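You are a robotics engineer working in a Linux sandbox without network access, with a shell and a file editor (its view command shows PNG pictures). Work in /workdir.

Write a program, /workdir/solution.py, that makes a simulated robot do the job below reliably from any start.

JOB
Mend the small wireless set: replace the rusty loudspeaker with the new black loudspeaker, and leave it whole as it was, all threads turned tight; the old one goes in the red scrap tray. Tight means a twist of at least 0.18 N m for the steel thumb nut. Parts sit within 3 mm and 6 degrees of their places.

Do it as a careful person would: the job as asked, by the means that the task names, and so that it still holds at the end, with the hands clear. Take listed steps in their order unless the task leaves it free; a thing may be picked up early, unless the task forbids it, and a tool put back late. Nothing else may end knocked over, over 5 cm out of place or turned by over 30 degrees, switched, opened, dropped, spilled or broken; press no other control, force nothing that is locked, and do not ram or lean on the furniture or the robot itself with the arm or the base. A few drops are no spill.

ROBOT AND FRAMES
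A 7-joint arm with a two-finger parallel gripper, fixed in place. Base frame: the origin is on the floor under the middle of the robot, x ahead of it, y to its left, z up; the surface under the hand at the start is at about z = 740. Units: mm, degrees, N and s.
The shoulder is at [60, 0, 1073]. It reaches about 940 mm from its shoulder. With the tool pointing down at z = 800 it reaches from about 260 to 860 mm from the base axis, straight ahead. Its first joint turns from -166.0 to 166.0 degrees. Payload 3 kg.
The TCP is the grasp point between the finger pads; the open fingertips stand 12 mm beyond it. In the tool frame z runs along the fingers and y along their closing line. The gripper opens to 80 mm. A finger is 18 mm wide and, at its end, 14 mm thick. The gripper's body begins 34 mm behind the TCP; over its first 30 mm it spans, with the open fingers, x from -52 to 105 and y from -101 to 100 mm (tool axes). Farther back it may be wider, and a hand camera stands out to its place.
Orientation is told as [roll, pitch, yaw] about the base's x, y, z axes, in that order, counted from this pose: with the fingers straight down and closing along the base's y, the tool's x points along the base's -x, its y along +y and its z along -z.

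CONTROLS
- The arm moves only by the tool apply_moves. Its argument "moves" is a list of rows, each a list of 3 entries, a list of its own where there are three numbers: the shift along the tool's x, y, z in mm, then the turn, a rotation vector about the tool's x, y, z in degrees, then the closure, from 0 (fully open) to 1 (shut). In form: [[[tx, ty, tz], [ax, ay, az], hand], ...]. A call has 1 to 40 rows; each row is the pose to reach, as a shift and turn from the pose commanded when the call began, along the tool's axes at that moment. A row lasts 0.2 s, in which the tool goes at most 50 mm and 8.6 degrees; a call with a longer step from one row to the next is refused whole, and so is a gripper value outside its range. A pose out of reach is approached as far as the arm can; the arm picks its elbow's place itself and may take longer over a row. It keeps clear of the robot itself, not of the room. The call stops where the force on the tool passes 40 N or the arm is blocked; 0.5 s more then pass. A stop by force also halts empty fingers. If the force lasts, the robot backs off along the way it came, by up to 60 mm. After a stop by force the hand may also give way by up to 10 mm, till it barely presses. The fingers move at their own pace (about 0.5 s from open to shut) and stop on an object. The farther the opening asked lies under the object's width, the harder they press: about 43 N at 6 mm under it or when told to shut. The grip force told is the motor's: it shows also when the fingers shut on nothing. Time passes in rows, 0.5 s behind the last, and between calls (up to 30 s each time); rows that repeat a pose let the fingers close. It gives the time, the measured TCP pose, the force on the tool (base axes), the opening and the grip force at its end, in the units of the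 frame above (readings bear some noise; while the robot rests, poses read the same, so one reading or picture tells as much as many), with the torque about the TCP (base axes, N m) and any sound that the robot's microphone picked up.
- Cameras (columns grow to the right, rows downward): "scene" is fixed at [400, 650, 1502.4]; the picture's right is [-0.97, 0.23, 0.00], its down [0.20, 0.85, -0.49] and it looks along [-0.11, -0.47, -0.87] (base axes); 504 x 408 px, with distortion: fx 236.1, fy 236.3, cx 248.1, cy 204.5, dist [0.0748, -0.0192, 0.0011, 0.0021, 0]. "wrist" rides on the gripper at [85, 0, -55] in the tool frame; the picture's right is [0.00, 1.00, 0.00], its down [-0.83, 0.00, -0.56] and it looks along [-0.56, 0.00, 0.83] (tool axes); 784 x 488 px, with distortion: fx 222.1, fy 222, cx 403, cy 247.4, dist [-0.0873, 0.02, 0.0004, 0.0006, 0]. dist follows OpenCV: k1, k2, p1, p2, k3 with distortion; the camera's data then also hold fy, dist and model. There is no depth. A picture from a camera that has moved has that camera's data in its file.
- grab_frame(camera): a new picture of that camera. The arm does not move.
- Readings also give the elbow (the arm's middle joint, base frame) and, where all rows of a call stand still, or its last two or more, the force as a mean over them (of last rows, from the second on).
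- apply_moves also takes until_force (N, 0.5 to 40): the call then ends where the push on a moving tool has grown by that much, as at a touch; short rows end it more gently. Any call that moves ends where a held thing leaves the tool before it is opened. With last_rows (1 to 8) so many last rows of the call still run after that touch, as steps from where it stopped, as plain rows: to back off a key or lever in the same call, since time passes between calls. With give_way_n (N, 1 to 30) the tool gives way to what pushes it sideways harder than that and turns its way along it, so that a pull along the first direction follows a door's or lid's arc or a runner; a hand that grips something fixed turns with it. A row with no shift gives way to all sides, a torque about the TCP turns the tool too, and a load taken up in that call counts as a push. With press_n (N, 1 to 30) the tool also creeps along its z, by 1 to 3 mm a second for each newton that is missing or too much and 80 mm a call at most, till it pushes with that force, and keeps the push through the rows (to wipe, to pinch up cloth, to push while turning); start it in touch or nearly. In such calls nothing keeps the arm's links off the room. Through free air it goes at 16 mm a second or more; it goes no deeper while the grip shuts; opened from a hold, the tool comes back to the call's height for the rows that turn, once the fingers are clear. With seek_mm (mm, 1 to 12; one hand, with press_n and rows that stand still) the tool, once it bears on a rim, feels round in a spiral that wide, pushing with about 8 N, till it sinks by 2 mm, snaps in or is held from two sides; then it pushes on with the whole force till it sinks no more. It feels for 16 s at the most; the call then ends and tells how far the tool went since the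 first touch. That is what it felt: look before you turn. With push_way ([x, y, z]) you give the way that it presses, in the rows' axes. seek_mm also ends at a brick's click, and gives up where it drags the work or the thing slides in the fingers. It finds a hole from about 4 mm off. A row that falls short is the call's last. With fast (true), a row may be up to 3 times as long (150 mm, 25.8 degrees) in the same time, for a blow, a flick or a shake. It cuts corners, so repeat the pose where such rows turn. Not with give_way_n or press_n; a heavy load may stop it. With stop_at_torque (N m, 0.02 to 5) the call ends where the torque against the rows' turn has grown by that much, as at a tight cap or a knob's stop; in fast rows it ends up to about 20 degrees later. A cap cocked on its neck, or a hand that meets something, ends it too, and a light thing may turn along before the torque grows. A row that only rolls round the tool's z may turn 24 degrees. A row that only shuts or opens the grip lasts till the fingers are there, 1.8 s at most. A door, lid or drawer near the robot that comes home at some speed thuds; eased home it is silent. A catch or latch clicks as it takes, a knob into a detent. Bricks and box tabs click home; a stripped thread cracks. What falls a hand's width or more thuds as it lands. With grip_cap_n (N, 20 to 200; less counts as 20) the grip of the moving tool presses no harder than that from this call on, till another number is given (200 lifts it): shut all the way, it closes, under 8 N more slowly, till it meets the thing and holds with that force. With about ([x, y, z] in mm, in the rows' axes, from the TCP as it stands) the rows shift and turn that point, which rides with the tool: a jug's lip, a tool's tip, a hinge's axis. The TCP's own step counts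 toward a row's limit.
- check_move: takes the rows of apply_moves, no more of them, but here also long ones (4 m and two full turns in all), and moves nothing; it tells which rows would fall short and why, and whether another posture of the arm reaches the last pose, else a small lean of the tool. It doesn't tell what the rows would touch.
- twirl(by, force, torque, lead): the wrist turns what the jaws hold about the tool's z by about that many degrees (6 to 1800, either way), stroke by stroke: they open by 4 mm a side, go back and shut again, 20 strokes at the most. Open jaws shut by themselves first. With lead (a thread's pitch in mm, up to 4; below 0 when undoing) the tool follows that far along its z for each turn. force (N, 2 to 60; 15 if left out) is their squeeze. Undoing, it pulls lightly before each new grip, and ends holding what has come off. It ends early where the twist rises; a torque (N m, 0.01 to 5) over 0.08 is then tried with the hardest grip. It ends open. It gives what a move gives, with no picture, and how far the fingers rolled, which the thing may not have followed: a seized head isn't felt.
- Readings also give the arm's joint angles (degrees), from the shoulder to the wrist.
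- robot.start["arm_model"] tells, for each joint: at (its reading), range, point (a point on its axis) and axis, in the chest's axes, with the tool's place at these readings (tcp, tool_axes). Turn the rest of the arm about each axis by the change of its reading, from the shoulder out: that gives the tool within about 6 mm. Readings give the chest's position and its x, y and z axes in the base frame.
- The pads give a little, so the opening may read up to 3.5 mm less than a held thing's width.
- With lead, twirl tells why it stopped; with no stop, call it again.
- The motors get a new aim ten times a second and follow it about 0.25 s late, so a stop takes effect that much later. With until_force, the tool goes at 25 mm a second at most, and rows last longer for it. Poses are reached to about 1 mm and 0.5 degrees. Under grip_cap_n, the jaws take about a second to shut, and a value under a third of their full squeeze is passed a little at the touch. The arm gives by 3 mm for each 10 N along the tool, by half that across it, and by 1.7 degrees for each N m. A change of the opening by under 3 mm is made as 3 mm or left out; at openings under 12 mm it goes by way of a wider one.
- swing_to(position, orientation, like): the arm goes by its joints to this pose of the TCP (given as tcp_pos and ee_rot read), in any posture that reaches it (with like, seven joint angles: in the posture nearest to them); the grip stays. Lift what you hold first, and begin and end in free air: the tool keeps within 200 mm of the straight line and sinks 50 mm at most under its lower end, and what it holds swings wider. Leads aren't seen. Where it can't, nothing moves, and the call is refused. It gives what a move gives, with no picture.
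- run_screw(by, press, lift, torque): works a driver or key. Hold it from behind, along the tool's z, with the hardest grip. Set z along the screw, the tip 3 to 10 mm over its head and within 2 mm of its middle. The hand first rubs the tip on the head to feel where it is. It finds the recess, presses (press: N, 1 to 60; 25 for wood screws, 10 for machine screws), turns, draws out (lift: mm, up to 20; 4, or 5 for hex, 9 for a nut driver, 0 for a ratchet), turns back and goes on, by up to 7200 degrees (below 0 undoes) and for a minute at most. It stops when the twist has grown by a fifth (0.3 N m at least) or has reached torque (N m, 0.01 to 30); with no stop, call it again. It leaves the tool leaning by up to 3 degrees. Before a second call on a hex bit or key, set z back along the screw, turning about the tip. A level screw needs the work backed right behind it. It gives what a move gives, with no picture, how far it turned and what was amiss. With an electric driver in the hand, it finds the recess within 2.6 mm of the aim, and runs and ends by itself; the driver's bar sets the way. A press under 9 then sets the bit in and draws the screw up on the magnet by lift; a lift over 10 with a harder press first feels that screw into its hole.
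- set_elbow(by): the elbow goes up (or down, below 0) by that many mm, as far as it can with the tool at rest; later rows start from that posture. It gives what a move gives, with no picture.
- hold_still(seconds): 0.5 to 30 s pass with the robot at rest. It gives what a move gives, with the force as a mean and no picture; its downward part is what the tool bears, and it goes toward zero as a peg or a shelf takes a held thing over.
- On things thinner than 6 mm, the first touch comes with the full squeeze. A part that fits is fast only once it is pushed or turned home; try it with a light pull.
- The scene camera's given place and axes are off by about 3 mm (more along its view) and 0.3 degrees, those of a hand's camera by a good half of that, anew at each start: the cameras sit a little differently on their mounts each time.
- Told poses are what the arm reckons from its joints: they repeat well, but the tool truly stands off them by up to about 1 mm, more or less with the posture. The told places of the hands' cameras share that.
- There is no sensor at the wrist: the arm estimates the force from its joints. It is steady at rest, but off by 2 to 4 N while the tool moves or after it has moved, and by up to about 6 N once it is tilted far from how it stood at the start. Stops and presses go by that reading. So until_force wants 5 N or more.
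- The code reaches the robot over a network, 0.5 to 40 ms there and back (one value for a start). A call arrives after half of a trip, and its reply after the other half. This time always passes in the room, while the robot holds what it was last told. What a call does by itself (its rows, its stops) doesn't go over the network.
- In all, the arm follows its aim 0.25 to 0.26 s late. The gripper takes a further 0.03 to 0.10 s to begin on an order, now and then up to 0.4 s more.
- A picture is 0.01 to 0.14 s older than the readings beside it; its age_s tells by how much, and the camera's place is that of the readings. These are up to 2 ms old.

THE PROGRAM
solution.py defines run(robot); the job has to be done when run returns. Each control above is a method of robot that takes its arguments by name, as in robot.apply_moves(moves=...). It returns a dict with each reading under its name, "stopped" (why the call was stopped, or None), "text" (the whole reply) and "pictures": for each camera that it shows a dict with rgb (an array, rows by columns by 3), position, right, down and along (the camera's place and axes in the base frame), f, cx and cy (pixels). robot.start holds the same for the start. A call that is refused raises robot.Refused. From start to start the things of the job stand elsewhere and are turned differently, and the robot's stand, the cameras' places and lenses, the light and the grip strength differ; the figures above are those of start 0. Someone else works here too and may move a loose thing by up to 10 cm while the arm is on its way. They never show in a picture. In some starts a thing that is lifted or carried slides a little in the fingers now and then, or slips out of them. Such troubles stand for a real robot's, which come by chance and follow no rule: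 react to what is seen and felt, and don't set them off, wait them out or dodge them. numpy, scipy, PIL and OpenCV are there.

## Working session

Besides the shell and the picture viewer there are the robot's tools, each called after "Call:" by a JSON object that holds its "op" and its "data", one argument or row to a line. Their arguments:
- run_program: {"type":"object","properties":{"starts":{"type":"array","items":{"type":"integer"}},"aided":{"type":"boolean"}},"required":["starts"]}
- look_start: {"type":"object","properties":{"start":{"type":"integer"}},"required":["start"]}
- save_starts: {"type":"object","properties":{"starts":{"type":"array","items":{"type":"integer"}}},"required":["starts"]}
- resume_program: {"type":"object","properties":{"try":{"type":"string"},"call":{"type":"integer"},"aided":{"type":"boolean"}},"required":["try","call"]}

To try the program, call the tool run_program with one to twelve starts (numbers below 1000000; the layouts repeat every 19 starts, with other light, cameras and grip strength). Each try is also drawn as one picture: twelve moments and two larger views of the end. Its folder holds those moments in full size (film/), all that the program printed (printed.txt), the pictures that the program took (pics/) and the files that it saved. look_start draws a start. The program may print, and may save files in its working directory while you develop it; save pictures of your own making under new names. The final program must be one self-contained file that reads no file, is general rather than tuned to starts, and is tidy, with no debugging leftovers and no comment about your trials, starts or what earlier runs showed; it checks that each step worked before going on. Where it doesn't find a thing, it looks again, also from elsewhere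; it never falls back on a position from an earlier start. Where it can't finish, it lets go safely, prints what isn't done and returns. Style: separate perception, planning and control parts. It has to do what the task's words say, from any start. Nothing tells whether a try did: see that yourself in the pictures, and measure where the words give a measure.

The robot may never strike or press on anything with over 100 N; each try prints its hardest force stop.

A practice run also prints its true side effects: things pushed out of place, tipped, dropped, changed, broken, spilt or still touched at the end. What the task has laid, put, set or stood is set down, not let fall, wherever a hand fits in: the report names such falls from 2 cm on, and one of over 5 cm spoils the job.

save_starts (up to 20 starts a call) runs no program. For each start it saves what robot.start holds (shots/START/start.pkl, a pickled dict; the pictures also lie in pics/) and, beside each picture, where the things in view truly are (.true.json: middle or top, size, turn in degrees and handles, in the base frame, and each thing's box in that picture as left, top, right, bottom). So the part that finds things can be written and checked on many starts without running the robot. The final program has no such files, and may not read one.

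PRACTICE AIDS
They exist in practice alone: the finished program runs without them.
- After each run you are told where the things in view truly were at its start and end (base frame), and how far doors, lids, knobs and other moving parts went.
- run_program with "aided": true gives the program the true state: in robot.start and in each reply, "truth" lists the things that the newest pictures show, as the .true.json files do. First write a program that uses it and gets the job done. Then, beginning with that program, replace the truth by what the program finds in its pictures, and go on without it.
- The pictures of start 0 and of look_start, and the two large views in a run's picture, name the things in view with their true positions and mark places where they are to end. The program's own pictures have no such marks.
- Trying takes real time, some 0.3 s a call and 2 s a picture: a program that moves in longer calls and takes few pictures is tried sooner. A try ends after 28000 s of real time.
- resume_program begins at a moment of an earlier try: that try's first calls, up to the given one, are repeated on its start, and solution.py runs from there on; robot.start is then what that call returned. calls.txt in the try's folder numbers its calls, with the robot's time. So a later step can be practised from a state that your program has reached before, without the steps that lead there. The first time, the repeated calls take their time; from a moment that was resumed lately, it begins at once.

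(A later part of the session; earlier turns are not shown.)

```bash
cd /workdir && cat src/f_job.py src/z_dev.py
```

```text
# =============================================================================
# The job
# =============================================================================

class Lookout:
    """Takes the hand camera to where it can see things."""

    SURVEY_HEIGHT = TABLE + 320

    def __init__(self, robot, arm, scene):
        self.robot, self.arm, self.scene = robot, arm, scene
        self.kinematics = arm.kinematics
        self.camera = WristCamera(robot.start)
        self.tracker = Tracker(scene)

    def look(self):
        return self.camera.view(self.robot.grab_frame(camera="wrist")["pictures"]["wrist"], self.arm.width)

    def look_from(self, position, twist=0.0, pitch=0.0):
        yaw = self.kinematics.polar(position)[1] - twist
        self.arm.travel(self.kinematics.drawn_in(tool_frame(position, yaw, pitch)))
        return self.look()

    def survey(self):
        """Find the set, calibrate the camera on it, then find the tray and the new loudspeaker and map the bench."""
        scene = self.scene
        bearings = [-20, 15, 50]
        if self.kinematics.polar(self.arm.pose[:3, 3])[1] > 15:
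            bearings.reverse()
        self.arm.open(80)
        views = [self.look_from(self.kinematics.place(540, bearing, self.SURVEY_HEIGHT)) for bearing in bearings]
        cover = self._scan(views, COVER, TABLE + SEATS["cover"], 0.55)
        scene.cabinet = scene.add("cabinet", CABINET, raised(cover, -SEATS["cover"]))
        scene.cover = scene.add_seated("back cover", COVER)
        nuts = [scene.add_seated("thumb nut", NUT, side * STUD_U) for side in (-1, 1)]
        self._calibrate()
        for view in views:
            view.camera = view.tool @ self.camera.mount
        self.tracker.learn_colours(views)
        speaker = scene.add("new loudspeaker", NEW_SPEAKER, self._scan(views, NEW_SPEAKER, TABLE, Tracker.SURE))
        scene.tray = scene.add("scrap tray", TRAY, self._scan(views, TRAY, TABLE, Tracker.LIKELY))
        scene.bench = BenchMap(views, self.tracker.palette, scene.things())
        return nuts, speaker

    def _scan(self, views, shape, height, enough):
        """Search the whole bench for a shape, adding views until it is found."""
        further = [(660, 35), (660, 0), (540, -55), (420, 0), (420, 50), (540, 85)]
        sightings = []
        while True:
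            for view in views[len(sightings):]:
                ahead = self.kinematics.place(620, self.kinematics.polar(view.tool[:3, 3])[1], height)
                finder = Finder([view], shape, self.tracker.palette, self.scene.things())
                sightings.append(finder.search(frame(ahead), 380, shape.symmetry / 2)[0])
            if best_of(sightings).rating >= enough:
                return best_of(sightings).pose
            if not further:
                raise Trouble(f"the {shape.name} was not found")
            views.append(self.look_from(self.kinematics.place(*further.pop(0), self.SURVEY_HEIGHT)))

    def _calibrate(self):
        """Look at the cover's slots from all round to learn where the camera sits on the hand."""
        scene = self.scene
        for _ in range(3):
            views = [self.look_from(carry(scene.cabinet.pose, (along, 0, height)), twist, pitch)
                     for along, height, twist, pitch in ((50, 190, 90, 0), (0, 200, 0, -15), (-50, 190, 0, 0),
                                                         (-50, 190, -90, 0), (50, 190, -180, 0), (0, 230, 0, 25))]
            pose = Finder(views[-1:], COVER).search(scene.cover.pose, 140, 30)[0].pose
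            pose = self.camera.calibrate(views, COVER, pose).pose
            pose = best_of(Finder(views, COVER).refine(pose @ frame((slots * SLOT_PITCH, 0, 0)), reaches=(1.5,))
                           for slots in range(-4, 5)).pose
            sighting = self.camera.calibrate(views, COVER, pose)
            scene.place_cabinet(sighting.pose)
            if sighting.rating > 0.78:
                return
            self.camera.mount = self.camera.told_mount
        raise Trouble("the camera could not be calibrated")

    def look_into_cabinet(self):
        """A view from above in which the cabinet shows."""
        self.arm.open(80)
        for height, twist in ((200, 0), (260, -90), (320, 0), (320, 90)):
            before = self.scene.cabinet.pose
            view = self.look_from(carry(before, UP * height), twist, 15)
            if self.tracker.spot_cabinet(view) and gap(before, self.scene.cabinet.pose) < 30:
                return view
        raise Trouble("the cabinet was not found")

    def locate(self, part):
        """Find a part from where the hand is, or else from other viewpoints."""
        if not self.tracker.spot(part, self.look()):
            self.search(part)

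    def search(self, part):
        """Look for a part from over where it was last, then from farther round."""
        self.arm.open(80)
        centre = part.pose[:3, 3] * (1, 1, 0)
        radius, bearing = self.kinematics.polar(centre)
        viewpoints = [(centre, 210, 0), (centre, 210, -150), (centre, 290, -70), (centre, 290, 70)]
        viewpoints += [(self.kinematics.place(max(radius + outward, 400), bearing + aside, 0), 260, 0)
                       for aside in (0, -20, 20, -40, 40) for outward in (-130, 130)]
        for position, height, twist in viewpoints:
            view = self.look_from(position + UP * (TABLE + height), twist, 15)
            if part.astray:
                self.tracker.spot_cabinet(view)
            if not part.seated:
                part.pose = shifted(part.pose, (position - part.pose[:3, 3]) * (1, 1, 0))
            if self.tracker.spot(part, view, radius=0.8 * height):
                return
        raise Trouble(f"the {part.name} was not found")


class Handler:
    """Picks parts up, puts them down and works them on and off the studs."""

    NUT_TORQUE = 0.3
    STROKE = 290.0
    PROBES = [np.zeros(3)] + [radius * direction(360 * (k + 0.5 * (radius > 2)) / count)
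                              for radius, count in ((1.4, 6), (2.7, 10)) for k in range(count)]

    def __init__(self, arm, scene, lookout, planner):
        self.arm, self.scene, self.lookout, self.planner = arm, scene, lookout, planner
        self.tracker = lookout.tracker

    # ---- taking -------------------------------------------------------------

    def _reach_for(self, part, tool):
        """Bring the open fingers round a part; gives up if that is not where it was thought to be."""
        arm = self.arm
        in_cabinet = self.scene.over_cabinet(part.pose)
        low = max(TABLE + STUD_TOP + 26 - tool[2, 3], 30) if in_cabinet else 30
        high = TABLE + 220 - tool[2, 3] if in_cabinet else 110
        offset = tool[:3, 3] - carry(part.pose, UP * GRIPS[part.kind].height)
        planned = part.pose
        arm.open(GRIPS[part.kind].opening)
        for hover in (self.planner.kinematics.drawn_in(raised(tool, high)), raised(tool, low)):
            arm.travel(hover)
            viewpoint = arm.aim
            self.lookout.locate(part)
            change = twist_of(inverse(planned) @ part.pose)
            if arm.aim is not viewpoint or np.linalg.norm(change[:3]) > 8 or np.linalg.norm(change[3:]) > 6:
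                return False
        if part.shape.symmetry or part.kind == "speaker":
            tool = part.pose @ inverse(planned) @ tool
        else:
            tool = shifted(tool, carry(part.pose, UP * GRIPS[part.kind].height) + offset - tool[:3, 3])
        if gap(arm.aim, tool) > 1.5:
            arm.move(raised(tool, low))
        touched = arm.feel(raised(tool, 10), 9, step=5)
        if not touched:
            arm.aim = arm.pose
            touched = arm.feel(tool, 9, step=3) and arm.pose[2, 3] > tool[2, 3] + 2
        if touched:
            arm.move(raised(arm.aim, tool[2, 3] + low - arm.aim[2, 3]))
        return not touched

    def grip(self, part, choose):
        """Shut the fingers on a part; `choose` plans the grip."""
        arm, grip = self.arm, GRIPS[part.kind]
        for _ in range(8):
            tool = choose(part, arm.aim)
            if tool is None:
                raise Trouble(f"the hand cannot get at the {part.name}")
            if self._reach_for(part, tool):
                if arm.shut(grip.width):
                    return
                arm.open(grip.opening)
                arm.move(raised(arm.aim, 90))
                part.astray = not part.seated
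        raise Trouble(f"the {part.name} could not be gripped")

    def take(self, part, choose):
        """Grip a part, free it from the cabinet if it is in there, and lift it."""
        arm = self.arm
        self.grip(part, choose)
        seated, pose = part.seated, part.pose
        if seated and part.kind == "nut":
            pose = self._unscrew(part)
        gripped = arm.aim
        part.in_hand = inverse(arm.pose) @ pose
        part.in_hand = shifted(part.in_hand, (0, -carry(part.in_hand, UP * 0.8 * GRIPS[part.kind].height)[1], 0))
        part.seated = part.astray = False
        if seated and part.kind == "clamp":
            self._level_hand(part)
        rise = TABLE + STUD_TOP + 12 - lowest(part.shape, arm.pose @ part.in_hand)
        if not self.scene.over_cabinet(pose):
            arm.move(raised(arm.aim, 25))
        elif arm.feel(raised(arm.aim, max(rise, 10)), 16, step=5):
            arm.feel(gripped, 8, step=5)
            self.let_go()
            raise Trouble(f"the {part.name} does not come free")
        self.tracker.measure_held(self.lookout.look())

    def _level_hand(self, clamp):
        """Raise a clamp on its stud while the hand, which had to tip into the cabinet, comes level."""
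        arm = self.arm
        level, pivot = clamp_grip(clamp.pose, tool_angles(arm.aim)[0])
        swing = twist_of(inverse(frame(pivot)) @ level @ inverse(arm.aim) @ frame(pivot))
        clamp.in_hand = inverse(level) @ raised(clamp.pose, -4)
        arm.follow([raised(moved(arm.aim, swing * share, frame(pivot)), (CLAMP_BITE + 11) * share)
                    for share in (1 / 3, 2 / 3, 1)])

    # ---- putting down -------------------------------------------------------

    def lose(self, part):
        """Note that the part is no longer in the fingers."""
        pose = self.arm.pose @ part.in_hand
        part.pose = frame((*pose[:2, 3], TABLE), yaw_of(pose))
        part.in_hand, part.astray = None, True

    def let_go(self):
        """Open the fingers and draw the hand up."""
        arm, part = self.arm, self.scene.held
        self.lose(part)
        arm.open(GRIPS[part.kind].opening)
        over_studs = TABLE + STUD_TOP + 60 - arm.aim[2, 3] if self.scene.over_cabinet(part.pose) else 0
        arm.move(raised(arm.aim, max(over_studs, 80)))

    def lower_and_let_go(self):
        """Leave the held part on whatever is under it."""
        self.arm.feel(raised(self.arm.aim, TABLE - self.arm.aim[2, 3]), 7, step=4)
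        self.let_go()

    def _carry(self, tool):
        part = self.scene.held
        self.arm.travel(tool, hanging=max(12, tool[2, 3] - lowest(part.shape, tool @ part.in_hand)))

    def _lower(self, placing):
        """Lower the held part until it touches; tells whether that was at the right height."""
        arm, part = self.arm, self.scene.held
        tool = placing.tool(part)
        if not arm.feel(raised(tool, 7), 8, step=5):
            arm.feel(raised(tool, -5), 5, step=1.5)
        landed = arm.pose[2, 3] < tool[2, 3] + 5
        if not landed:
            arm.move(raised(tool, 60))
        return landed

    def park(self):
        """Set the held part down on bare bench, as nearly upright as the grip allows."""
        part, avoid = self.scene.held, []
        for _ in range(4):
            placing = self.planner.parking_place(part, self.arm.aim, avoid)
            if placing is None:
                break
            self._carry(raised(placing.tool(part), 45))
            self.tracker.measure_held(self.lookout.look())
            if self._lower(placing):
                self.let_go()
                part.astray = bool(placing.lean)
                return self.lookout.locate(part)
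            avoid.append((part.shape, placing.pose))
        raise Trouble(f"no place was found for the {part.name}")

    def lay_in_tray(self):
        """Under a leaning hand the loudspeaker lands on its edge, then levels itself between the loosened fingers."""
        arm, part, tray = self.arm, self.scene.held, self.scene.tray
        for _ in range(3):
            before = tray.pose
            placing = self.planner.place_in_tray(part, arm.aim)
            if placing is None:
                raise Trouble("the hand cannot reach into the tray")
            self._carry(raised(placing.tool(part), 85))
            view = self.lookout.look()
            self.tracker.measure_held(view)
            self.tracker.spot(tray, view)
            if gap(before, tray.pose) < 5 and self._lower(placing):
                if placing.lean:
                    arm.feel(leaning(placing.pose @ inverse(part.in_hand), placing.lean), 15, grip_cap_n=20)
                self.let_go()
                part.pose = raised(part.pose, TRAY_FLOOR)
                return
        raise Trouble("the old loudspeaker did not get into the tray")

    # ---- fitting ------------------------------------------------------------

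    def insert(self):
        """Bring the held part onto its seat and let it go."""
        arm, scene, part = self.arm, self.scene, self.scene.held
        top = STUD_TOP - SEATS[part.kind]
        for _ in range(4):
            way, before, in_hand = self.planner.way_to_seat(part, arm.aim), scene.cabinet.pose, part.in_hand
            if way is None:
                raise Trouble(f"the hand cannot bring the {part.name} to its seat")
            turn, short = way

            def over_seat(height):
                return raised(turned(scene.seat_of(part), turn), height) @ inverse(part.in_hand)

            self._carry(over_seat(top + 60))
            view = self.lookout.look()
            self.tracker.measure_held(view)
            self.tracker.spot_cabinet(view)
            slid = twist_of(inverse(in_hand) @ part.in_hand)
            if gap(before, scene.cabinet.pose) < 8 and np.abs(slid).max() < 3:
                break
        entry = 4.0 if part.kind == "speaker" else top
        self._carry(over_seat(top + 12))
        if entry < top and arm.feel(over_seat(entry + 12), 9, step=5):
            raise Trouble(f"something is in the way of the {part.name}")
        tool = self._thread(over_seat, entry)
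        if part.kind == "nut":
            arm.feel(raised(tool, THREAD - 3), 6, step=1.5)
        elif part.kind != "speaker" and not arm.feel(raised(tool, short + 6), 14, step=5):
            arm.feel(raised(tool, short or -4), 7, step=1.5)
        self.let_go()

    def _thread(self, over_seat, entry):
        """Feel the held part past the height at which it has to be lined up; returns the tool's pose at the seat."""
        arm = self.arm
< truncated lines 310-318 >
...:
                return tool
            arm.move(raised(arm.aim, 10))
        raise Trouble(f"the {self.scene.held.name} does not go onto its seat")

    # ---- nuts ---------------------------------------------------------------

    def _rise(self, nut):
        return nut.pose[2, 3] - self.scene.seat_of(nut)[2, 3]

    def _regrip(self, nut, rise, back, check):
        """Open, roll back as far as the wrist allows and shut again; returns the nut's height on its thread."""
        arm, grip = self.arm, GRIPS["nut"]
        arm.open(36)
        if check and self.tracker.on_seat(nut, self.lookout.look()):
            rise = float(np.clip(self._rise(nut), 0, THREAD))
        nut.pose = raised(nut.pose, rise - self._rise(nut))
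        arm.move(shifted(arm.aim, carry(nut.pose, UP * grip.height) - arm.aim[:3, 3]))
        arm.roll(np.clip(back * self.STROKE, *arm.roll_room()))
        return rise

    def _unscrew(self, nut):
        """Turn the gripped nut until it is loose on its stud; returns its pose."""
        arm, width = self.arm, GRIPS["nut"].width
        rise, checked = max(self._rise(nut), 0.0), False
        for _ in range(20):
            angle = max(arm.roll_room()[0], -self.STROKE)
            turn, _ = arm.roll(angle, -np.clip(THREAD - rise, 0, -angle / 360))
            rise -= turn / 360
            if checked and rise > THREAD + 0.6:
                arm.shut(width)
                return frame(carry(arm.pose, UP * GRIPS["nut"].height))
            check = not checked and rise > THREAD - 1.7
            seen = self._regrip(nut, min(rise, THREAD), 1, check)
            if check:
                checked, rise = seen > min(rise, THREAD) - 0.8, min(seen, rise)
            if not arm.shut(width, 30):
                break
        raise Trouble("a thumb nut does not come off")

    def screw_down(self, nut):
        """Turn a nut that rests on its stud down and tight."""
        arm, grip = self.arm, GRIPS["nut"]
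        self.grip(nut, self.planner.grip_on_seat)
        rise = max(self._rise(nut), 0.0)
        for _ in range(20):
            angle = min(arm.roll_room()[1], self.STROKE)
            turn, stopped = arm.roll(angle, min(angle / 360, rise + 0.3), stop_at_torque=self.NUT_TORQUE, grip_cap_n=25)
            rise = max(rise - turn / 360, 0)
            rise = self._regrip(nut, rise, -1, check=stopped or rise == 0)
            if rise < 0.8 and (stopped or rise < 0.3) and arm.tighten(self.NUT_TORQUE):
                arm.open(grip.opening)
                arm.move(raised(arm.aim, 50))
                if self.tracker.on_seat(nut, self.lookout.look()) and self._rise(nut) < 1.5:
                    return
                break
            if not arm.shut(grip.width, 25):
                break
        raise Trouble("a thumb nut is not tight")


class Job:
    """The steps of the repair.  Each can be begun again from wherever a mishap has left its part."""

    ATTEMPTS = 6

    def __init__(self, robot):
        kinematics = Kinematics(robot.start)
        self.scene = Scene()
        self.arm = Arm(robot, kinematics)
        self.lookout = Lookout(robot, self.arm, self.scene)
        self.tracker = self.lookout.tracker
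        self.planner = Planner(self.scene, kinematics)
        self.handler = Handler(self.arm, self.scene, self.lookout, self.planner)
        self.nuts = self.shelf = self.clamps = self.old = self.new = None

    def stages(self):
        return [("find the set, the new loudspeaker and the tray", self.survey),
                ("take off the thumb nuts and the back cover", self.open_back),
                ("take out the shelf and the clamps", self.clear_inside),
                ("lay the old loudspeaker in the scrap tray", lambda: self.persist(self.scrap, self.old)),
                ("fit the new loudspeaker", lambda: self.persist(self.fit, self.new)),
                ("put back the clamps, the shelf and the back cover", self.refill),
                ("turn the thumb nuts tight", self.close_back),
                ("check the result", self.inspect)]

    def survey(self):
        self.nuts, self.new = self.lookout.survey()

    def open_back(self):
        for part in (*self.nuts, self.scene.cover):
            self.persist(self.put_aside, part)

    def clear_inside(self):
        """The new loudspeaker and the shelf are to sit turned as the old one and the shelf sit now."""
        scene = self.scene
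        view = self.lookout.look_into_cabinet()
        self.shelf = scene.add_seated("shelf", SHELF)
        finder = self.tracker.finder([view], self.shelf)
        turn = max((0, 180), key=lambda turn: finder.askew(turned(self.shelf.pose, turn)).rating)
        self.shelf.seat, self.shelf.pose = turned(self.shelf.seat, turn), turned(self.shelf.pose, turn)
        self.persist(self.put_aside, self.shelf)
        self.clamps = [scene.add_seated("clamp", CLAMP, side * STUD_U) for side in (-1, 1)]
        self.old = scene.add_seated("old loudspeaker", OLD_SPEAKER)
        turn = label_yaw(self.lookout.look_into_cabinet(), self.old.pose) - yaw_of(scene.cabinet.pose)
        self.old.seat = self.new.seat = turned(self.old.seat, turn)
        for clamp in self.clamps:
            self.persist(self.put_aside, clamp)

    def refill(self):
        for part in (*self.clamps, self.shelf, self.scene.cover):
            self.persist(self.fit, part)

    def close_back(self):
        for nut in self.nuts:
            self.persist(self.fasten, nut)

    def inspect(self):
        self.lookout.search(self.old)
        self.persist(self.scrap, self.old)
        view = self.lookout.look_into_cabinet()
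        for part in (self.scene.cover, *self.nuts):
            if not self.tracker.on_seat(part, view):
                raise Trouble(f"the {part.name} does not show on its seat")

    # ---- steps for one part -------------------------------------------------

    def persist(self, step, part):
        """Do a step, sorting things out and beginning again when it goes wrong."""
        for attempt in range(self.ATTEMPTS):
            try:
                if attempt:
                    self.regroup(part)
                return step(part)
            except Trouble as trouble:
                if isinstance(trouble, Dropped) and self.scene.held:
                    self.handler.lose(part)
                if attempt == self.ATTEMPTS - 1:
                    raise

    def regroup(self, part):
        """Get the hand empty and clear, and see where the part is."""
        self.withdraw()
        if self.scene.held:
            self.handler.park()
        else:
            part.seated, part.astray = False, True
            self.lookout.search(part)

    def withdraw(self):
        """Draw the hand straight up, with what it holds."""
        arm, part = self.arm, self.scene.held
        arm.aim = arm.pose
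        if part is None:
            arm.open(max(arm.width + 8, 20) if arm.width < 72 else 80)
        hanging = 30 if part is None else arm.aim[2, 3] - lowest(part.shape, arm.aim @ part.in_hand)
        rise = Arm.CLEAR + hanging - arm.aim[2, 3]
        if rise > 0:
            arm.feel(raised(arm.aim, rise), 20, step=5)

    def put_aside(self, part):
        if self.scene.over_cabinet(part.pose):
            self.handler.take(part, self.planner.any_grip)
            self.handler.park()

    def scrap(self, part):
        scene = self.scene
        self.lookout.search(scene.tray)
        if not scene.in_tray(part):
            self.handler.take(part, self.planner.any_grip)
            self.handler.lay_in_tray()
            self.lookout.locate(part)
            self.lookout.locate(scene.tray)
            if not scene.in_tray(part):
                raise Trouble(f"the {part.name} does not lie in the tray")

    def fit(self, part):
        if part.seated:
            return
        for _ in range(5):
            if self.planner.grip_for_fitting(part, self.arm.aim) is not None:
                break
            self.handler.take(part, self.planner.any_grip)
            self.handler.park()
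        self.handler.take(part, self.planner.grip_for_fitting)
        self.handler.insert()
        self.lookout.locate(part)
        if not part.seated:
            raise Trouble(f"the {part.name} does not sit right")

    def fasten(self, nut):
        self.fit(nut)
        self.handler.screw_down(nut)

    def give_up(self):
        """Leave nothing in the fingers and the hand clear."""
        for action in (self.withdraw, self.handler.park, self.handler.lower_and_let_go, self.withdraw):
            try:
                if self.scene.held or action == self.withdraw:
                    action()
            except Trouble:
                if self.scene.held and not self.arm.holding:
                    self.handler.lose(self.scene.held)


def run(robot):
    job = Job(robot)
    stages = job.stages()
    for number, (_, stage) in enumerate(stages):
        try:
            stage()
        except (Trouble, robot.Refused) as trouble:
            job.give_up()
            print(f"Stopped: {trouble}.  Not done: " + "; ".join(name for name, _ in stages[number:]) + ".")
            return
    print("The set is mended.")




# ---- development logging
import pickle, time, traceback
np.set_printoptions(suppress=True, precision=2, linewidth=220)
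TRUE={'nut':'steel thumb nut','cover':'midget back cover','shelf':'plywood shelf','clamp':'white speaker clamp','speaker':'loudspeaker','tray':'red scrap tray','cabinet':'midget radio cabinet'}
class Tap:
    def __init__(s,r): s.r=r; s.start=r.start; s.Refused=r.Refused; s.n=0; s.pics=[]; s.last=r.start; s.f=open('calls.log','w'); s.g=open('steps.log','w'); s.job=None; s.truth=[]
    def __getattr__(s,name):
        def call(**kw):
            rep=getattr(s.r,name)(**kw); s.n+=1; s.last={**s.last,**rep}; rep0=rep; rep=s.last; s.truth=rep.get('truth',[])
            o={k:v for k,v in kw.items() if k not in('moves','like','camera','position','orientation')}
            s.f.write(f"{s.n} {name[:5]} {len(kw.get('moves',()))} {o} t{rep['t']} {rep['tcp_pos']} {rep['ee_rot']} F{rep['wrist_force']} T{rep['wrist_torque']} w{rep['grip_width']} J{np.round(rep['joint angles']).astype(int).tolist()} {(rep['stopped'] or '')[:90]}\n"); s.f.flush()
            if name=='grab_frame':
                m={k:v for k,v in rep.items() if k!='pictures'}; m['pictures']={'wrist':{k:v for k,v in rep['pictures']['wrist'].items() if k!='rgb'}}; j=s.job
                m.update(n=s.n,mount=j.lookout.camera.mount,bench=j.tracker.palette.bench if j.tracker.palette else None,parts=[(p.name,p.pose,p.in_hand,p.seated,p.astray,p.seat) for p in j.scene.parts])
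                s.pics.append(m)
            return rep0
        return call
    def say(s,*a):
        line=f"[{s.n} t{s.last['t']:.0f} p{len(s.pics)-1}] "+' '.join(map(str,a)); s.g.write(line+'\n'); s.g.flush(); s.f.write('   # '+' '.join(map(str,a))+'\n')
        if str(a[0]).startswith('!'): print(line)
    def err(s,part,pose):
        c=carry(pose,(0,0,(part.shape.corners[:,2].max())/2))
        if part.kind=='cabinet': T=[t for t in s.truth if t['name']==TRUE['cabinet']]
        else: T=[t for t in s.truth if TRUE[part.kind] in t['name'] and 'centre' in t and 'goal' not in t['name']]
        if not T: return ''
        t=min(T,key=lambda t:np.linalg.norm(c-t['centre'])); tc=np.array(t['centre'])
        if part.kind=='cabinet': tc=tc+7*direction(t['yaw']+90)
        return f"err{np.round(c-tc,1)} dyaw{wrap(yaw_of(pose)-t['yaw'],part.shape.symmetry or 360) if part.shape.symmetry or part.kind=='speaker' else 0:.1f} tilt{tilt_of(pose):.1f}/{t['tilt']}"
real_run=run
def run(robot):
    tap=Tap(robot); R=[]
    def hook(cls,name,after=None,before=None):
        f=getattr(cls,name)
        def g(self,*a,**k):
            if before: before(self,*a)
            r=f(self,*a,**k)
            if after: after(r,self,*a)
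            return r
        setattr(cls,name,g)
    hook(Job,'__init__',lambda r,j,*a:setattr(tap,'job',j))
    hook(Finder,'refine',lambda r,*a:R.append(r.rating))
    def top():
        v=f"{max(R):.2f}/{len(R)}" if R else ''; R.clear(); return v
    clr=lambda *a:R.clear()
    cab=lambda t:(t.scene.cabinet.pose[:2,3],round(yaw_of(t.scene.cabinet.pose),2),tap.err(t.scene.cabinet,t.scene.cabinet.pose)[:22])
    hook(Tracker,'_spot_loose',lambda r,t,p,*a:tap.say(' loose',p.name,r,top(),p.pose[:3,3],tap.err(p,p.pose)),clr)
    hook(Tracker,'on_seat',lambda r,t,p,*a:tap.say(' seat',p.name,r,top(),twist_of(inverse(t.scene.seat_of(p))@p.pose),tap.err(p,p.pose)),clr)
    hook(Tracker,'spot_cabinet',lambda r,t,*a:tap.say('  cab',r,top(),*cab(t)),clr)
    hook(Tracker,'follow_cabinet',lambda r,t,*a:tap.say('  cab+',top(),*cab(t)),clr)
    H={}
    def held(r,t,v):
        p=t.scene.held; d=twist_of(inverse(H[0])@p.in_hand)
        tap.say('!slid' if np.abs(d).max()>3 else ' held',p.name,round(r,2),len(R),p.in_hand[:3,3],'d',d.round(1),'w',tap.job.arm.width,tap.err(p,v.tool@p.in_hand))
    hook(Tracker,'measure_held',held,lambda t,v:(R.clear(),H.update({0:t.scene.held.in_hand})))
    hook(Lookout,'_scan',lambda r,j,v,sh,*a:tap.say(' scan',sh.name,top(),len(v),r[:3,3],round(yaw_of(r),1)),clr)
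    hook(WristCamera,'calibrate',lambda r,c,*a:tap.say(' calib',round(r.rating,2),twist_of(inverse(c.told_mount)@c.mount),r.pose[:3,3]))
    N=[0]
    hook(Arm,'settle',lambda r,a,t,*x:(N.__setitem__(0,N[0]+1),tap.say(' settle',a.pose[:3,3]-t[:3,3])))
    hook(Handler,'_thread',lambda r,h,*a:N[0]>1 and tap.say('!probes',h.scene.held.name,N[0]),lambda *a:N.__setitem__(0,0))
    hook(Arm,'shut',lambda r,a,*x:r or tap.say('!shut missed',a.width))
    hook(Arm,'tighten',lambda r,a,*x:tap.say(' tighten',r,a.reading['stopped'],a.reading.get('fingers rolled')))
    hook(Handler,'_reach_for',lambda r,h,p,t:r or tap.say('!reach again',p.name,p.pose[:3,3].round()))
    hook(BenchMap,'__init__',lambda r,b,*a:pickle.dump({k:v for k,v in b.__dict__.items() if k!='points'},open('bench.pkl','wb')))
    for c,ns in((Job,('put_aside','fit','scrap','fasten','regroup','inspect')),(Handler,('take','park','insert','screw_down','lay_in_tray')),(Lookout,('search',))):
        for n in ns: hook(c,n,None,lambda j,*a,n=n:tap.say(n.upper(),a[0].name if a and hasattr(a[0],'name') else ''))
    hook(Handler,'_lower',lambda r,h,p:tap.say(' lower' if r else '!lower',r,p.pose[:3,3],'lean',p.lean,'dz',round(h.arm.pose[2,3]-p.tool(h.scene.held)[2,3],1)))
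    def trouble(self,*a): Exception.__init__(self,*a); tap.say('!TROUBLE',*a,tap.last['tcp_pos'])
    Trouble.__init__=trouble
    t0=time.process_time()
    try: main(Job(tap),tap) if 'main' in globals() else real_run(tap)
    except Exception: tap.say('!EXCEPTION'); print(traceback.format_exc()[-1100:])
    tap.say('!END cpu',round(time.process_time()-t0)); cam=tap.job.lookout.camera
    pickle.dump(dict(start={k:v for k,v in robot.start.items() if k!='pictures'},told=cam.told_mount,mount=cam.mount,pics=tap.pics),open('meta.pkl','wb'))
```

```bash
cd /workdir && cat src/c_vision.py
```

```text
# =============================================================================
# Perception
# =============================================================================

class Lens:
    """A pinhole camera with OpenCV's distortion."""

    def __init__(self, picture):
        self.focus = np.array([picture["f"], picture.get("fy", picture["f"])], float)
        self.centre = np.array([picture["cx"], picture["cy"]], float)
        self.distortion = np.array(picture.get("dist", np.zeros(5)), float)
        self.size = np.array(picture["rgb"].shape[1::-1])

    def project(self, points):
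        """Pixels of points in the camera's frame; those behind it land far outside."""
        flat = points[..., :2] / np.maximum(points[..., 2:], 1e-3)
        x, y = np.moveaxis(np.clip(flat, -4, 4), -1, 0)
        k1, k2, p1, p2, k3 = self.distortion
        square = x * x + y * y
        scale = 1 + square * (k1 + square * (k2 + square * k3))
        bent = np.stack([x * scale + 2 * p1 * x * y + p2 * (square + 2 * x * x),
                         y * scale + 2 * p2 * x * y + p1 * (square + 2 * y * y)], axis=-1)
        return np.where(points[..., 2:] > 1, bent * self.focus + self.centre, -1e4)

    def rays(self, pixels):
        flat = cv2.undistortPoints(((pixels - self.centre) / self.focus).reshape(-1, 1, 2), np.eye(3), self.distortion)
        return np.concatenate([flat, np.ones_like(flat[..., :1])], axis=-1).reshape(*pixels.shape[:-1], 3)

    def shows(self, pixels, border=4):
        return np.all((pixels > border) & (pixels < self.size - 1 - border), axis=-1)


def camera_pose(picture):
    pose = np.eye(4)
    axes = np.array([picture["right"], picture["down"], picture["along"]], float).T
    pose[:3, :3] = Rotation.from_matrix(axes).as_matrix()
    pose[:3, 3] = picture["position"]
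    return pose


class View:
    """One picture, the camera's pose and the things known to stand in its way."""

    def __init__(self, picture, camera, tool=None, blockers=()):
        self.image = np.asarray(picture["rgb"], np.float32)
        self.lens = Lens(picture)
        self.camera = camera
        self.tool = tool
        self.blockers = list(blockers)      # (shape, pose) pairs

    @property
    def eye(self):
        return self.camera[:3, 3]

    def project(self, points):
        return self.lens.project(carry(inverse(self.camera), points))

    def sample(self, pixels):
        pixels = pixels.astype(np.float32)
        return cv2.remap(self.image, pixels[..., 0], pixels[..., 1], cv2.INTER_LINEAR,
                         borderMode=cv2.BORDER_REPLICATE)

    def shows(self, points):
        """Whether each point lies in the picture and beside the hand's outline."""
        pixels = self.project(points)
        column, row = np.moveaxis(np.clip(pixels, 0, self.lens.size - 1).astype(int) // 4, -1, 0)
        return self.lens.shows(pixels) & self._clear[row, column]

    @cached_property
    def _clear(self):
        pixels = np.stack(np.meshgrid(*(np.arange(2, size + 4, 4.0) for size in self.lens.size)), axis=-1)
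        far = carry(self.camera, self.lens.rays(pixels).reshape(-1, 3) * 300)
        hidden = self._hidden(far, self.blockers, 2.0).reshape(pixels.shape[:2])
        return cv2.dilate(hidden.astype(np.uint8), np.ones((3, 3))) == 0

    def _hidden(self, points, things, grow):
        hidden = np.zeros(len(points), bool)
        for shape, pose in things:
            local = inverse(pose)
            hidden |= shape.hides(carry(local, self.eye), carry(local, points), grow)
        return hidden

    def sees(self, points, others=(), grow=1.2):
        """Whether each point lies in the picture with nothing in front of it."""
        seen = self.lens.shows(self.project(points))
        seen[seen] = ~self._hidden(points[seen], (*self.blockers, *others), grow)
        return seen


class Trace:
    """A shape's edge points in one view, paired with the picture's nearest edges."""

    def __init__(self, view, shape, pose, reach, others):
        rows = shape.outline(carry(inverse(pose), view.eye))
        seen = view.sees(carry(pose, rows[:, :3]), others)
        self.shown = rows[seen, 9].sum() / max(rows[:, 9].sum(), 1.0)
        rows = rows[seen]
        self.points = rows[:, :3]
        pixels = view.project(carry(pose, self.points))
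        ahead = view.project(carry(pose, self.points + rows[:, 3:6] * 0.2)) - pixels
        brighter = view.project(carry(pose, self.points + rows[:, 6:9] * 0.2)) - pixels
        self.weight = np.minimum(np.linalg.norm(ahead, axis=1) / 0.2 * rows[:, 9], 6.0)
        along = unit(ahead)
        self.normals = along[:, ::-1] * (1, -1)
        self.found = pixels
        self.contrast = np.zeros(len(rows))
        if len(rows):
            self._match(view, pixels, along, np.sign((brighter * self.normals).sum(axis=1)), reach)

    def _match(self, view, pixels, along, polarity, reach):
        steps = np.arange(-reach - 1.5, reach + 1.6, 0.5)
        across = pixels[:, None] + self.normals[:, None] * steps[:, None]
        profile = np.mean([view.sample(across + along[:, None] * k) for k in (-2, -1, 0, 1, 2)], axis=0)
        slope = (profile[:, 3:] + profile[:, 2:-1] - profile[:, 1:-2] - profile[:, :-3]) / 2
        steps = steps[:-3] + 0.75
        steep = np.linalg.norm(slope, axis=2) * (slope.sum(axis=2) * polarity[:, None] >= 0)
        before, middle, after = steep[:, :-2], steep[:, 1:-1], steep[:, 2:]
        level = np.linalg.norm(profile[:, 2:-3], axis=2) + 30
        contrast = middle / level * ((middle >= before) & (middle > after))
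        best = np.argmax(np.sqrt(contrast) * np.exp(-0.5 * (steps[1:-1] / reach) ** 2), axis=1)
        pick = np.arange(len(pixels)), best
        bend = np.minimum(before[pick] - 2 * middle[pick] + after[pick], -1e-6)
        offset = steps[1:-1][best] + np.clip(0.25 * (before[pick] - after[pick]) / bend, -0.25, 0.25)
        self.found = pixels + self.normals * offset[:, None]
        self.contrast = contrast[pick]

    @property
    def trust(self):
        return ramp(self.contrast, 0.012, 0.052)

    def misses(self, lens, to_camera):
        """Pixels by which each edge point misses its edge in the picture."""
        return ((lens.project(carry(to_camera, self.points)) - self.found) * self.normals).sum(axis=1)


def align(views, shape, place, spread, others=(), reaches=(6, 4, 2.5, 1.5, 1.5), start=None):
    """Fit parameters so that the shape's edges meet those in the pictures.

    `place(parameters, view)` gives the shape's pose.  `spread` is how far each
    parameter may be from zero (0 fixes it).  Returns the parameters, the share of
    the visible outline that was found, and the share of the outline that is visible.
    """
    spread = np.asarray(spread, float)
    free = np.flatnonzero(spread)
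    values = np.zeros(len(spread)) if start is None else np.array(start, float)
    for reach in reaches:
        traces = [Trace(view, shape, place(values, view), reach, others) for view in views]
        weight = np.concatenate([trace.weight for trace in traces])
        trust = np.concatenate([trace.trust for trace in traces])

        def misses(parameters):
            return np.concatenate([trace.misses(view.lens, inverse(view.camera) @ place(parameters, view))
                                   for trace, view in zip(traces, views)])

        if weight.sum() < 10:
            return values, 0.0, 0.0
        miss = misses(values)
        slopes = np.array([(misses(values + 0.01 * np.eye(len(values))[k]) - miss) / 0.01 for k in free]).T
        step = np.zeros(len(free))
        for _ in range(4):
            rest = miss + slopes @ step
            pull = 0.4 * weight * trust / (1 + (rest / (0.3 * reach)) ** 2)
            step = -np.linalg.solve(slopes.T * pull @ slopes + np.diag(spread[free] ** -2),
                                    slopes.T @ (pull * miss) + values[free] / spread[free] ** 2)
        values[free] += step
    support = weight * trust * np.exp(-0.5 * ((miss + slopes @ step) / 0.7) ** 2)
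    return values, float(support.sum() / weight.sum()), max(trace.shown for trace in traces)


class Palette:
    """Colour classes, judged against the colour of the bench."""

    def __init__(self, bench_colours):
        self.bench = np.median(self.chroma(bench_colours), axis=0)

    @staticmethod
    def chroma(colours):
        logs = np.log(colours + 8.0)
        return logs[..., ::2] - logs[..., 1:2]

    def likeness(self, name, colours):
        red, blue = np.moveaxis(self.chroma(colours) - self.bench, -1, 0)
        return {"grey": lambda: ramp(blue, 0.10, 0.19) * ramp(blue, 0.7, 0.55) * ramp(red, -0.4, -0.32) * ramp(red, 0.15, 0.05),
                "red": lambda: ramp(red, 0.4, 0.65) * ramp(blue, -0.15, 0.0),
                "rust": lambda: ramp(red, 0.1, 0.3),
                "blue": lambda: ramp(blue, 0.5, 0.7),
                "green": lambda: ramp(red, -0.2, -0.3) * ramp(blue, 0.36, 0.28),
                "bench": lambda: ramp(blue, 0.21, 0.16) * ramp(red, -0.2, -0.14) * ramp(red, 0.28, 0.2)}[name]()

    def agreement(self, views, shape, pose, others):
        """How well the shape's coloured spots are met, from 0 to 1."""
        marks = []
        points = np.array([point for _, point in shape.spots])
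        for view in views:
            seen = view.sees(carry(pose, points), others) & ~shape.hides(carry(inverse(pose), view.eye), points, -0.5)
            pixels = view.project(carry(pose, points))[:, None] + np.array(grid((-1, 0, 1), (-1, 0, 1), 0))[:, :2]
            colours = view.sample(pixels).mean(axis=1)
            marks += [self.likeness(name, colours[k]) for k, (name, _) in enumerate(shape.spots) if seen[k]]
        return float(np.mean(marks)) if marks else 0.5


class Sighting:
    """A pose found for a thing, and a rating from 0 to 1 of how well the pictures bear it out."""

    def __init__(self, pose, rating):
        self.pose, self.rating = pose, rating


def best_of(sightings):
    return max(sightings, key=lambda sighting: sighting.rating, default=Sighting(None, 0.0))


class Finder:
    """Looks for one shape in some views."""

    LEVEL_STEP = 8.0
    ARM_ERROR = np.array([0, 0, 0.4, 0.08, 0.08, 0])      # by how much the arm may misjudge height and tilt

    def __init__(self, views, shape, palette=None, others=()):
        self.views, self.shape, self.palette, self.others = views, shape, palette, others

    def refine(self, pose, spread=None, pivot=None, reaches=(6, 4, 2.5, 1.5, 1.5)):
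        """Fit the pose; unless told otherwise the thing may slide and turn on its level."""
        if spread is None:
            spread = (10, 10, 0, 0, 0, 10 if self.shape.symmetry or tilt_of(pose) % 179 > 5 else 0)
        pivot = frame(pose[:3, 3]) if pivot is None else pivot
        twist, support, shown = align(self.views, self.shape, lambda values, _: moved(pose, values, pivot),
                                      np.maximum(spread, self.ARM_ERROR), self.others, reaches)
        pose = moved(pose, twist * (np.asarray(spread) > 0), pivot)
        rating = support * ramp(shown, 0.0, 0.3)
        if self.shape.spots and self.palette:
            rating *= 0.3 + 0.7 * ramp(self.palette.agreement(self.views, self.shape, pose, self.others), 0.1, 0.7)
        return Sighting(pose, float(rating))

    def askew(self, pose):
        """Fit the pose of a thing that need not lie level."""
        spread = (10, 10, 10, 8, 8, 10 if self.shape.symmetry else 0)
        return self.refine(pose, spread, reaches=(12, 9, 6, 4, 2.5, 1.5, 1.5))

    def search(self, pose, radius, turn=0.0):
        """The best sightings, first the best, within `radius` and `turn` of the pose."""
        cell = float(np.clip(self.shape.extent / 55, 1.0, 2.5))
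        step = min(np.degrees(2.5 * cell / self.shape.extent) * (3 if self.shape.extent < 60 else 1), 15)
        count = int(np.ceil(turn / step))
        poses = [turned(pose, angle) for angle in np.linspace(-turn, turn, 2 * count + 1)]
        guesses = [pose] + [guess for view in self.views for guess in self._sweep(view, poses, radius, cell)]
        return sorted((self.refine(guess) for guess in guesses), key=lambda sighting: -sighting.rating)

    def _sweep(self, view, poses, radius, cell, count=4):
        """Slide each pose over its level and return the places where edges and colours agree best."""
        centre = poses[0][:3, 3] * (1, 1, 0)
        reach, size = int(radius / cell), int(self.shape.extent / cell) + 12
        axis = np.arange(-reach - size, reach + size + 1) * cell
        ground = np.stack([*np.meshgrid(axis, axis), np.zeros((len(axis), len(axis)))], axis=-1) + centre
        layer = lru_cache(maxsize=None)(lambda level, kind: self._layer(view, ground + UP * level, kind))
        scores = np.zeros((len(poses), 2 * reach + 1, 2 * reach + 1), np.float32)
        for score, pose in zip(scores, poses):
            for kind, points, values in self._features(view, pose):
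                levels = np.round(points[:, 2] / self.LEVEL_STEP) * self.LEVEL_STEP
                rays = points - view.eye
                flat = points + rays * ((levels - points[:, 2]) / rays[:, 2])[:, None]
                cells = np.clip(np.round((flat - centre)[:, :2] / cell).astype(int) + size, 0, 2 * size)
                for level in np.unique(levels):
                    mine = levels == level
                    template = np.zeros((2 * size + 1, 2 * size + 1, values.shape[1]), np.float32)
                    np.add.at(template, (cells[mine, 1], cells[mine, 0]), values[mine])
                    score += cv2.matchTemplate(layer(level, kind), template, cv2.TM_CCORR)
        best, which = scores.max(axis=0), scores.argmax(axis=0)
        guesses = []
        for _ in range(count):
            row, column = np.unravel_index(best.argmax(), best.shape)
            guesses.append(shifted(poses[which[row, column]], ((column - reach) * cell, (row - reach) * cell, 0)))
            cv2.circle(best, (int(column), int(row)), 4, -9.0, -1)
        return guesses

    def _features(self, view, pose):
        """What a sweep compares: edge directions, edge signs and colours, each with its weight."""
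        eye = carry(inverse(pose), view.eye)
        rows = self.shape.outline(eye)
        points = carry(pose, rows[:, :3])
        rays = points - view.eye
        tangent, brighter = (rows[:, k:k + 3] @ pose[:3, :3].T for k in (3, 6))
        tangent, brighter = ((way - rays * way[:, 2:] / rays[:, 2:])[:, :2] for way in (tangent, brighter))
        weight = np.minimum(np.linalg.norm(tangent, axis=1), 1) * rows[:, 9]
        x, y = unit(tangent).T
        sign = np.sign(y * brighter[:, 0] - x * brighter[:, 1])
        values = np.c_[(y * y - x * x) * (sign == 0), -2 * x * y * (sign == 0), y * sign, -x * sign]
        yield "edges", points, values * (weight / weight.sum())[:, None]
        if self.shape.spots and self.palette:
            spots = [(name, point) for name, point in self.shape.spots]
            points = np.array([point for _, point in spots])
            seen = ~self.shape.hides(eye, points, -0.5)
            for colour in {name for name, _ in spots}:
                mine = seen & [name == colour for name, _ in spots]
                yield colour, carry(pose, points[mine]), np.full((mine.sum(), 1), 0.5 / max(seen.sum(), 1))

    def _layer(self, view, points, kind):
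        """The picture laid out on a level plane, as edge directions or as likeness to a colour."""
        colours = cv2.GaussianBlur(view.sample(view.project(points)), (0, 0), 0.8)
        shown = view.shows(points).astype(np.float32)
        if kind != "edges":
            return (self.palette.likeness(kind, colours) * shown).astype(np.float32)
        logs = np.log(colours + 15)
        x, y = (cv2.Sobel(logs, cv2.CV_32F, k, 1 - k) / 8 for k in (1, 0))
        parts = [(x * x - y * y).mean(axis=2), (2 * x * y).mean(axis=2), x.mean(axis=2), y.mean(axis=2),
                 (x * x + y * y).mean(axis=2)]
        first, second, along_x, along_y, energy = (cv2.GaussianBlur(part, (0, 0), 0.8) for part in parts)
        energy = energy + 0.035 ** 2
        return np.dstack([first / energy, second / energy, along_x / np.sqrt(energy),
                          along_y / np.sqrt(energy)]) * shown[..., None]


class WristCamera:
    """Turns the robot's replies into views and knows where the camera really sits on the hand."""

    def __init__(self, start):
        told = camera_pose(start["pictures"]["wrist"])
        self.told_mount = inverse(tool_frame(start["tcp_pos"], *start["ee_rot"][::-1])) @ told
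        self.mount = self.told_mount

    def view(self, picture, finger_width):
        tool = camera_pose(picture) @ inverse(self.told_mount)
        return View(picture, tool @ self.mount, tool, [(hand_shape(round(finger_width)), tool)])

    def calibrate(self, views, shape, pose):
        """Correct the mount from views of one thing at rest; returns the thing's sighting."""
        pivot = frame(pose[:3, 3])

        def place(values, view):
            return moved(moved(pose, values[:6], pivot), values[6:], view.camera)

        spread = (10, 10, 0.3, 0.02, 0.02, 5, 3, 3, 4, 0.3, 0.3, 0.3)
        values, support, _ = align(views, shape, place, spread, reaches=(8, 6, 4, 2.5, 1.5, 1.5))
        self.mount = self.mount @ inverse(motion(values[6:]))
        for view in views:
            view.camera = view.tool @ self.mount
        return Sighting(moved(pose, values[:6], pivot), support)


def label_yaw(view, pose):
    """The direction of the writing on a loudspeaker's label, whose longer line is the upper one."""
    axis = np.arange(-16, 16.01, 0.25)
    x, y = np.meshgrid(axis, axis)
    points = np.stack([x, y, np.zeros_like(x)], axis=-1) + carry(pose, (0, 0, 48))
    grey = view.sample(view.project(points)).mean(axis=2)
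    inside = np.hypot(x, y) < 16
    ink = np.maximum(0.88 - grey / np.percentile(grey[inside], 75), 0)[inside]
    x, y = x[inside], y[inside]

    def sharpness(angle):
        across = y * np.cos(np.radians(angle)) - x * np.sin(np.radians(angle))
        rows = np.histogram(across, bins=128, range=(-16, 16), weights=ink)[0]
        return (cv2.GaussianBlur(rows, (0, 0), 3) ** 2).sum()

    angle = max(np.arange(0.25, 180, 0.5), key=sharpness)
    along, across = carry(frame(yaw=-angle), np.c_[x, y, 0 * x])[:, :2].T
    return angle if (ink * along ** 2 * np.sign(across)).sum() > 0 else angle - 180


class BenchMap:
    """Where the bench is bare, and where unknown things stand on it."""

    CELL = 5.0
    AXIS = np.arange(-1000, 1000, CELL)

    def __init__(self, views, palette, known):
        self.points = np.stack(np.broadcast_arrays(*np.meshgrid(self.AXIS, self.AXIS), TABLE), axis=-1)
        seen, plain, tan = (np.zeros(self.points.shape[:2]) for _ in range(3))
        for view in views:
            near = view.shows(self.points) & (np.linalg.norm(self.points - view.eye, axis=-1) < 800)
            near[near] = view.sees(self.points[near], known, grow=10)
            colours = cv2.GaussianBlur(view.sample(view.project(self.points)), (0, 0), 0.7)
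            bench = palette.likeness("bench", colours)
            seen += near
            tan += near * (bench > 0.5)
            plain += near * (bench + palette.likeness("green", colours) > 0.5)
        footprints = np.zeros(seen.shape, bool)
        for shape, pose in known:
            footprints |= self.footprint(shape, pose, 14)
        on_top = self._behind_front_edge(np.where(seen > 0, 2 * plain / np.maximum(seen, 1) - 1, 0))
        kernel = np.ones((2, 2), np.uint8)
        taken = (seen > 0) & (plain <= 0.5 * seen) & ~footprints
        taken = cv2.morphologyEx(taken.astype(np.uint8), cv2.MORPH_OPEN, kernel) > 0
        self.bare = on_top & ~taken & (footprints | (seen > 0))
        self.mat = self.bare & (tan <= 0.5 * seen) & ~footprints
        cluttered = taken & (cv2.erode(on_top.astype(np.uint8), np.ones((7, 7))) > 0)
        self.clutter = np.vstack([self.points[cluttered][::2] + UP * height for height in (15, 45, 75, 105)])

    def _behind_front_edge(self, plainness):
        """The side of the straight line, next to the robot, where floor gives way to bench."""
        near = (plainness != 0) & (np.linalg.norm(self.points[..., :2], axis=-1) < 800)
        points, marks = self.points[near], plainness[near]
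        edges = np.arange(100, 700, self.CELL)
        best = (-np.inf, 0, 0)
        for angle in np.arange(-90, 90, 0.5):
            sums = np.histogram(points @ direction(angle), bins=edges, weights=marks)[0]
            steps = np.convolve(sums, [1] * 6 + [-1] * 6, "same")
            best = max(best, (steps.max(), angle, edges[steps.argmax()]))
        _, self.facing, self.front = best
        return self.points @ direction(self.facing) > self.front + self.CELL

    def holds(self, pose):
        """Whether the pose is over the bench."""
        return pose[:3, 3] @ direction(self.facing) > self.front - 10

    def footprint(self, shape, pose, margin=0.0):
        mask = np.zeros(self.points.shape[:2], np.uint8)
        corners = (carry(pose, shape.corners)[:, :2] - self.AXIS[0]) / self.CELL
        hull = cv2.convexHull(np.round(corners).astype(np.int32))
        cv2.fillConvexPoly(mask, hull, 1)
        cv2.polylines(mask, [hull], True, 1, max(1, round(2 * margin / self.CELL)))
        return mask > 0


class Tracker:
    """Brings the scene up to date from views."""

    SURE, LIKELY = 0.62, 0.45       # ratings at which a sighting is taken at once, or for want of a better one

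    def __init__(self, scene):
        self.scene = scene
        self.palette = None

    def finder(self, views, part):
        scene = self.scene
        held = scene.held
        if held not in (None, part):
            for view in views:
                view.blockers[1:] = [(held.shape, view.tool @ held.in_hand)]
        if part is scene.cabinet:
            return Finder(views, CLOSED_CABINET if scene.cover.seated else CABINET)
        return Finder(views, part.shape, self.palette, scene.things(part))

    def learn_colours(self, views):
        """Take the bench's colour from round the cabinet."""
        scene = self.scene
        border = carry(scene.cabinet.pose, [point for radius in (170, 190, 210) for point in around(radius, 0, 60)])
        self.palette = Palette(np.vstack([view.sample(view.project(border)[None])[0][view.sees(border, scene.things())]
                                          for view in views]))

    def spot_cabinet(self, view):
        """Update the cabinet's pose, if it shows; while the cover is on, its slots lead the search."""
        scene = self.scene
        known, rim = scene.cabinet.pose, self.finder([view], scene.cabinet)

        def search(radius, turn):
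            if not scene.cover.seated:
                return rim.search(known, radius, turn)
            covers = self.finder([view], scene.cover).search(scene.seat_of(scene.cover), radius, turn)
            rims = [rim.refine(cover.pose @ inverse(scene.cover.seat), (1, 1, 0, 0, 0, 0.5), reaches=(3, 2, 1.5))
                    for cover in covers]
            return [Sighting(edge.pose, (cover.rating + edge.rating) / 2) for cover, edge in zip(covers, rims)]

        def merit(sighting):
            return sighting.rating - 0.08 * (gap(sighting.pose, known) > 4)

        best = max(search(25, 3), key=merit)
        if merit(best) < 0.72:
            best = max([best] + search(140, 45), key=merit)
        if merit(best) >= self.SURE:
            scene.place_cabinet(best.pose)
        return merit(best) >= self.SURE

    def follow_cabinet(self, view):
        """Follow the small shifts that the cabinet makes when it is worked on."""
        cabinet = self.scene.cabinet
        sighting = self.finder([view], cabinet).refine(cabinet.pose, (0.5, 0.5, 0, 0, 0, 0.2), reaches=(4, 2.5, 1.5))
        if sighting.rating >= self.LIKELY:
            self.scene.place_cabinet(sighting.pose)

    def on_seat(self, part, view):
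        """Whether the part shows on its seat; a nut may stand anywhere on its thread."""
        seat, finder = self.scene.seat_of(part), self.finder([view], part)
        if part.kind == "nut":
            sighting = best_of(finder.refine(raised(seat, rise), (0.7, 0.7, 3, 0, 0, 0)) for rise in (0, 3, THREAD))
        else:
            rock = 0 if part.kind == "clamp" else 1.5
            sighting = finder.refine(seat, (1.5, 1.5, 1.5, rock, rock, 1 if part.shape.symmetry else 0))
        offset = twist_of(inverse(seat) @ sighting.pose)
        headroom = THREAD if part.kind == "nut" else 0.0
        if (sighting.rating < (self.SURE if part.astray else self.LIKELY) or np.hypot(*offset[:2]) > 2.7
                or not -2.2 < offset[2] < headroom + 2.2 or np.linalg.norm(offset[3:]) > 3.5):
            return False
        part.pose, part.seated, part.astray = sighting.pose, True, False
        return True

    def spot(self, part, view, radius=130):
        """Update a part's pose, if it shows in the view."""
        if part.seated:
            cabinet_shows = self.spot_cabinet(view)
            found = self.on_seat(part, view) or cabinet_shows
        else:
            found = part.astray and self._may_be_seated(part) and self.on_seat(part, view)
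            found = found or self._spot_loose(part, view, radius)
        if found and part.kind == "speaker":
            part.pose = self._by_label(part.pose, view)
        return found

    def _may_be_seated(self, part):
        return part.seat is not None and gap(part.pose, self.scene.seat_of(part)) < 200

    def _spot_loose(self, part, view, radius):
        finder = self.finder([view], part)
        lying = part.shape.symmetry or part.toppled
        best = best_of(sighting for sighting in finder.search(part.pose, 20, 10 if lying else 0)
                       if self._plausible(part, sighting.pose))
        if part.astray or best.rating < self.SURE:
            best = best_of([best, *self._search_round(part, finder, radius)])
        if best.rating >= self.LIKELY:
            part.pose = best.pose
        return best.rating >= self.LIKELY

    def _search_round(self, part, finder, radius):
        """Sightings of a part in all the ways it can lie near where it was last known to be."""
        shape = part.shape
        floors = [0.0]
        if part.astray and gap(part.pose, self.scene.cabinet.pose) < radius + 150:
            floors += {"nut": [SEATS["nut"]], "clamp": [SEATS["speaker"]], "speaker": [SEATS["speaker"] + 3],
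                       "shelf": [SEATS["shelf"] + 10, STUD_TOP], "cover": [RIM_TOP, STUD_TOP]}[part.kind]
        for floor in floors:
            for tilt in shape.tilts:
                guess = frame((*part.pose[:2, 3], TABLE + floor), yaw_of(part.pose)) @ shape.resting(tilt)
                found = finder.search(guess, radius, 180 if tilt % 180 else shape.symmetry / 2)
                if part.astray and len(shape.tilts) == 1:
                    loose = best_of(finder.askew(sighting.pose) for sighting in found[:3])
                    found.append(Sighting(loose.pose, loose.rating - 0.08))
                yield from (sighting for sighting in found if self._plausible(part, sighting.pose))

    def _plausible(self, part, pose):
        """A part lies on the bench or the cabinet, and not inside something else."""
        scene = self.scene
        low = carry(pose, part.shape.corners)[:, 2].min() - TABLE
        if low < -4 or not scene.bench.holds(pose) or scene.over_cabinet(pose) != (low > 7):
            return False
        return not any(other.shape is part.shape and np.linalg.norm(pose[:3, 3] - other.pose[:3, 3]) < 18
                       for other in scene.parts if other is not part)

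    @staticmethod
    def _by_label(pose, view):
        """A loudspeaker's pose, turned as its label says where that can be read."""
        label = carry(pose, around(15, 48))
        if np.linalg.norm(label[0] - view.eye) > 240 or not view.sees(label).all():
            return pose
        return turned(pose, label_yaw(view, pose) - yaw_of(pose))

    def measure_held(self, view):
        """Update where the held part sits between the fingers."""
        part = self.scene.held
        finder = Finder([view], part.shape, self.palette, [(CABINET, self.scene.cabinet.pose)])
        pose = view.tool @ part.in_hand
        pads = frame(carry(view.tool, (0, 0, 6)), tool_angles(view.tool)[0])
        turn = {"cover": 8, "shelf": 0.5}.get(part.kind, 0)
        best = finder.refine(pose, (2, 0.5, 0.4, 0.3, 0.7, turn), pads)
        if best.rating < 0.75:
            starts = [moved(pose, (0, 0, -slide, 0, tip, 0), pads) for slide in (0, 4, 8) for tip in (0, -8, 8)]
            starts += [shifted(pose, pads[:3, 0] * slide) for slide in (-6, 6)]
            if part.kind == "cover":
                starts += [turned(raised(pose, -slide), angle) for slide in (0, 5) for angle in (-8, -4, 4, 8)]
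            loose = best_of(finder.refine(start, (4, 0.5, 4, 0.5, 5, turn), pads, (9, 6, 4, 2.5, 1.5, 1.5))
                            for start in starts)
            if loose.rating > best.rating + 0.06:
                best = loose
        if best.rating >= 0.35:
            pose = self._by_label(best.pose, view) if part.kind == "speaker" else best.pose
            part.in_hand = inverse(view.tool) @ pose
        return best.rating
```

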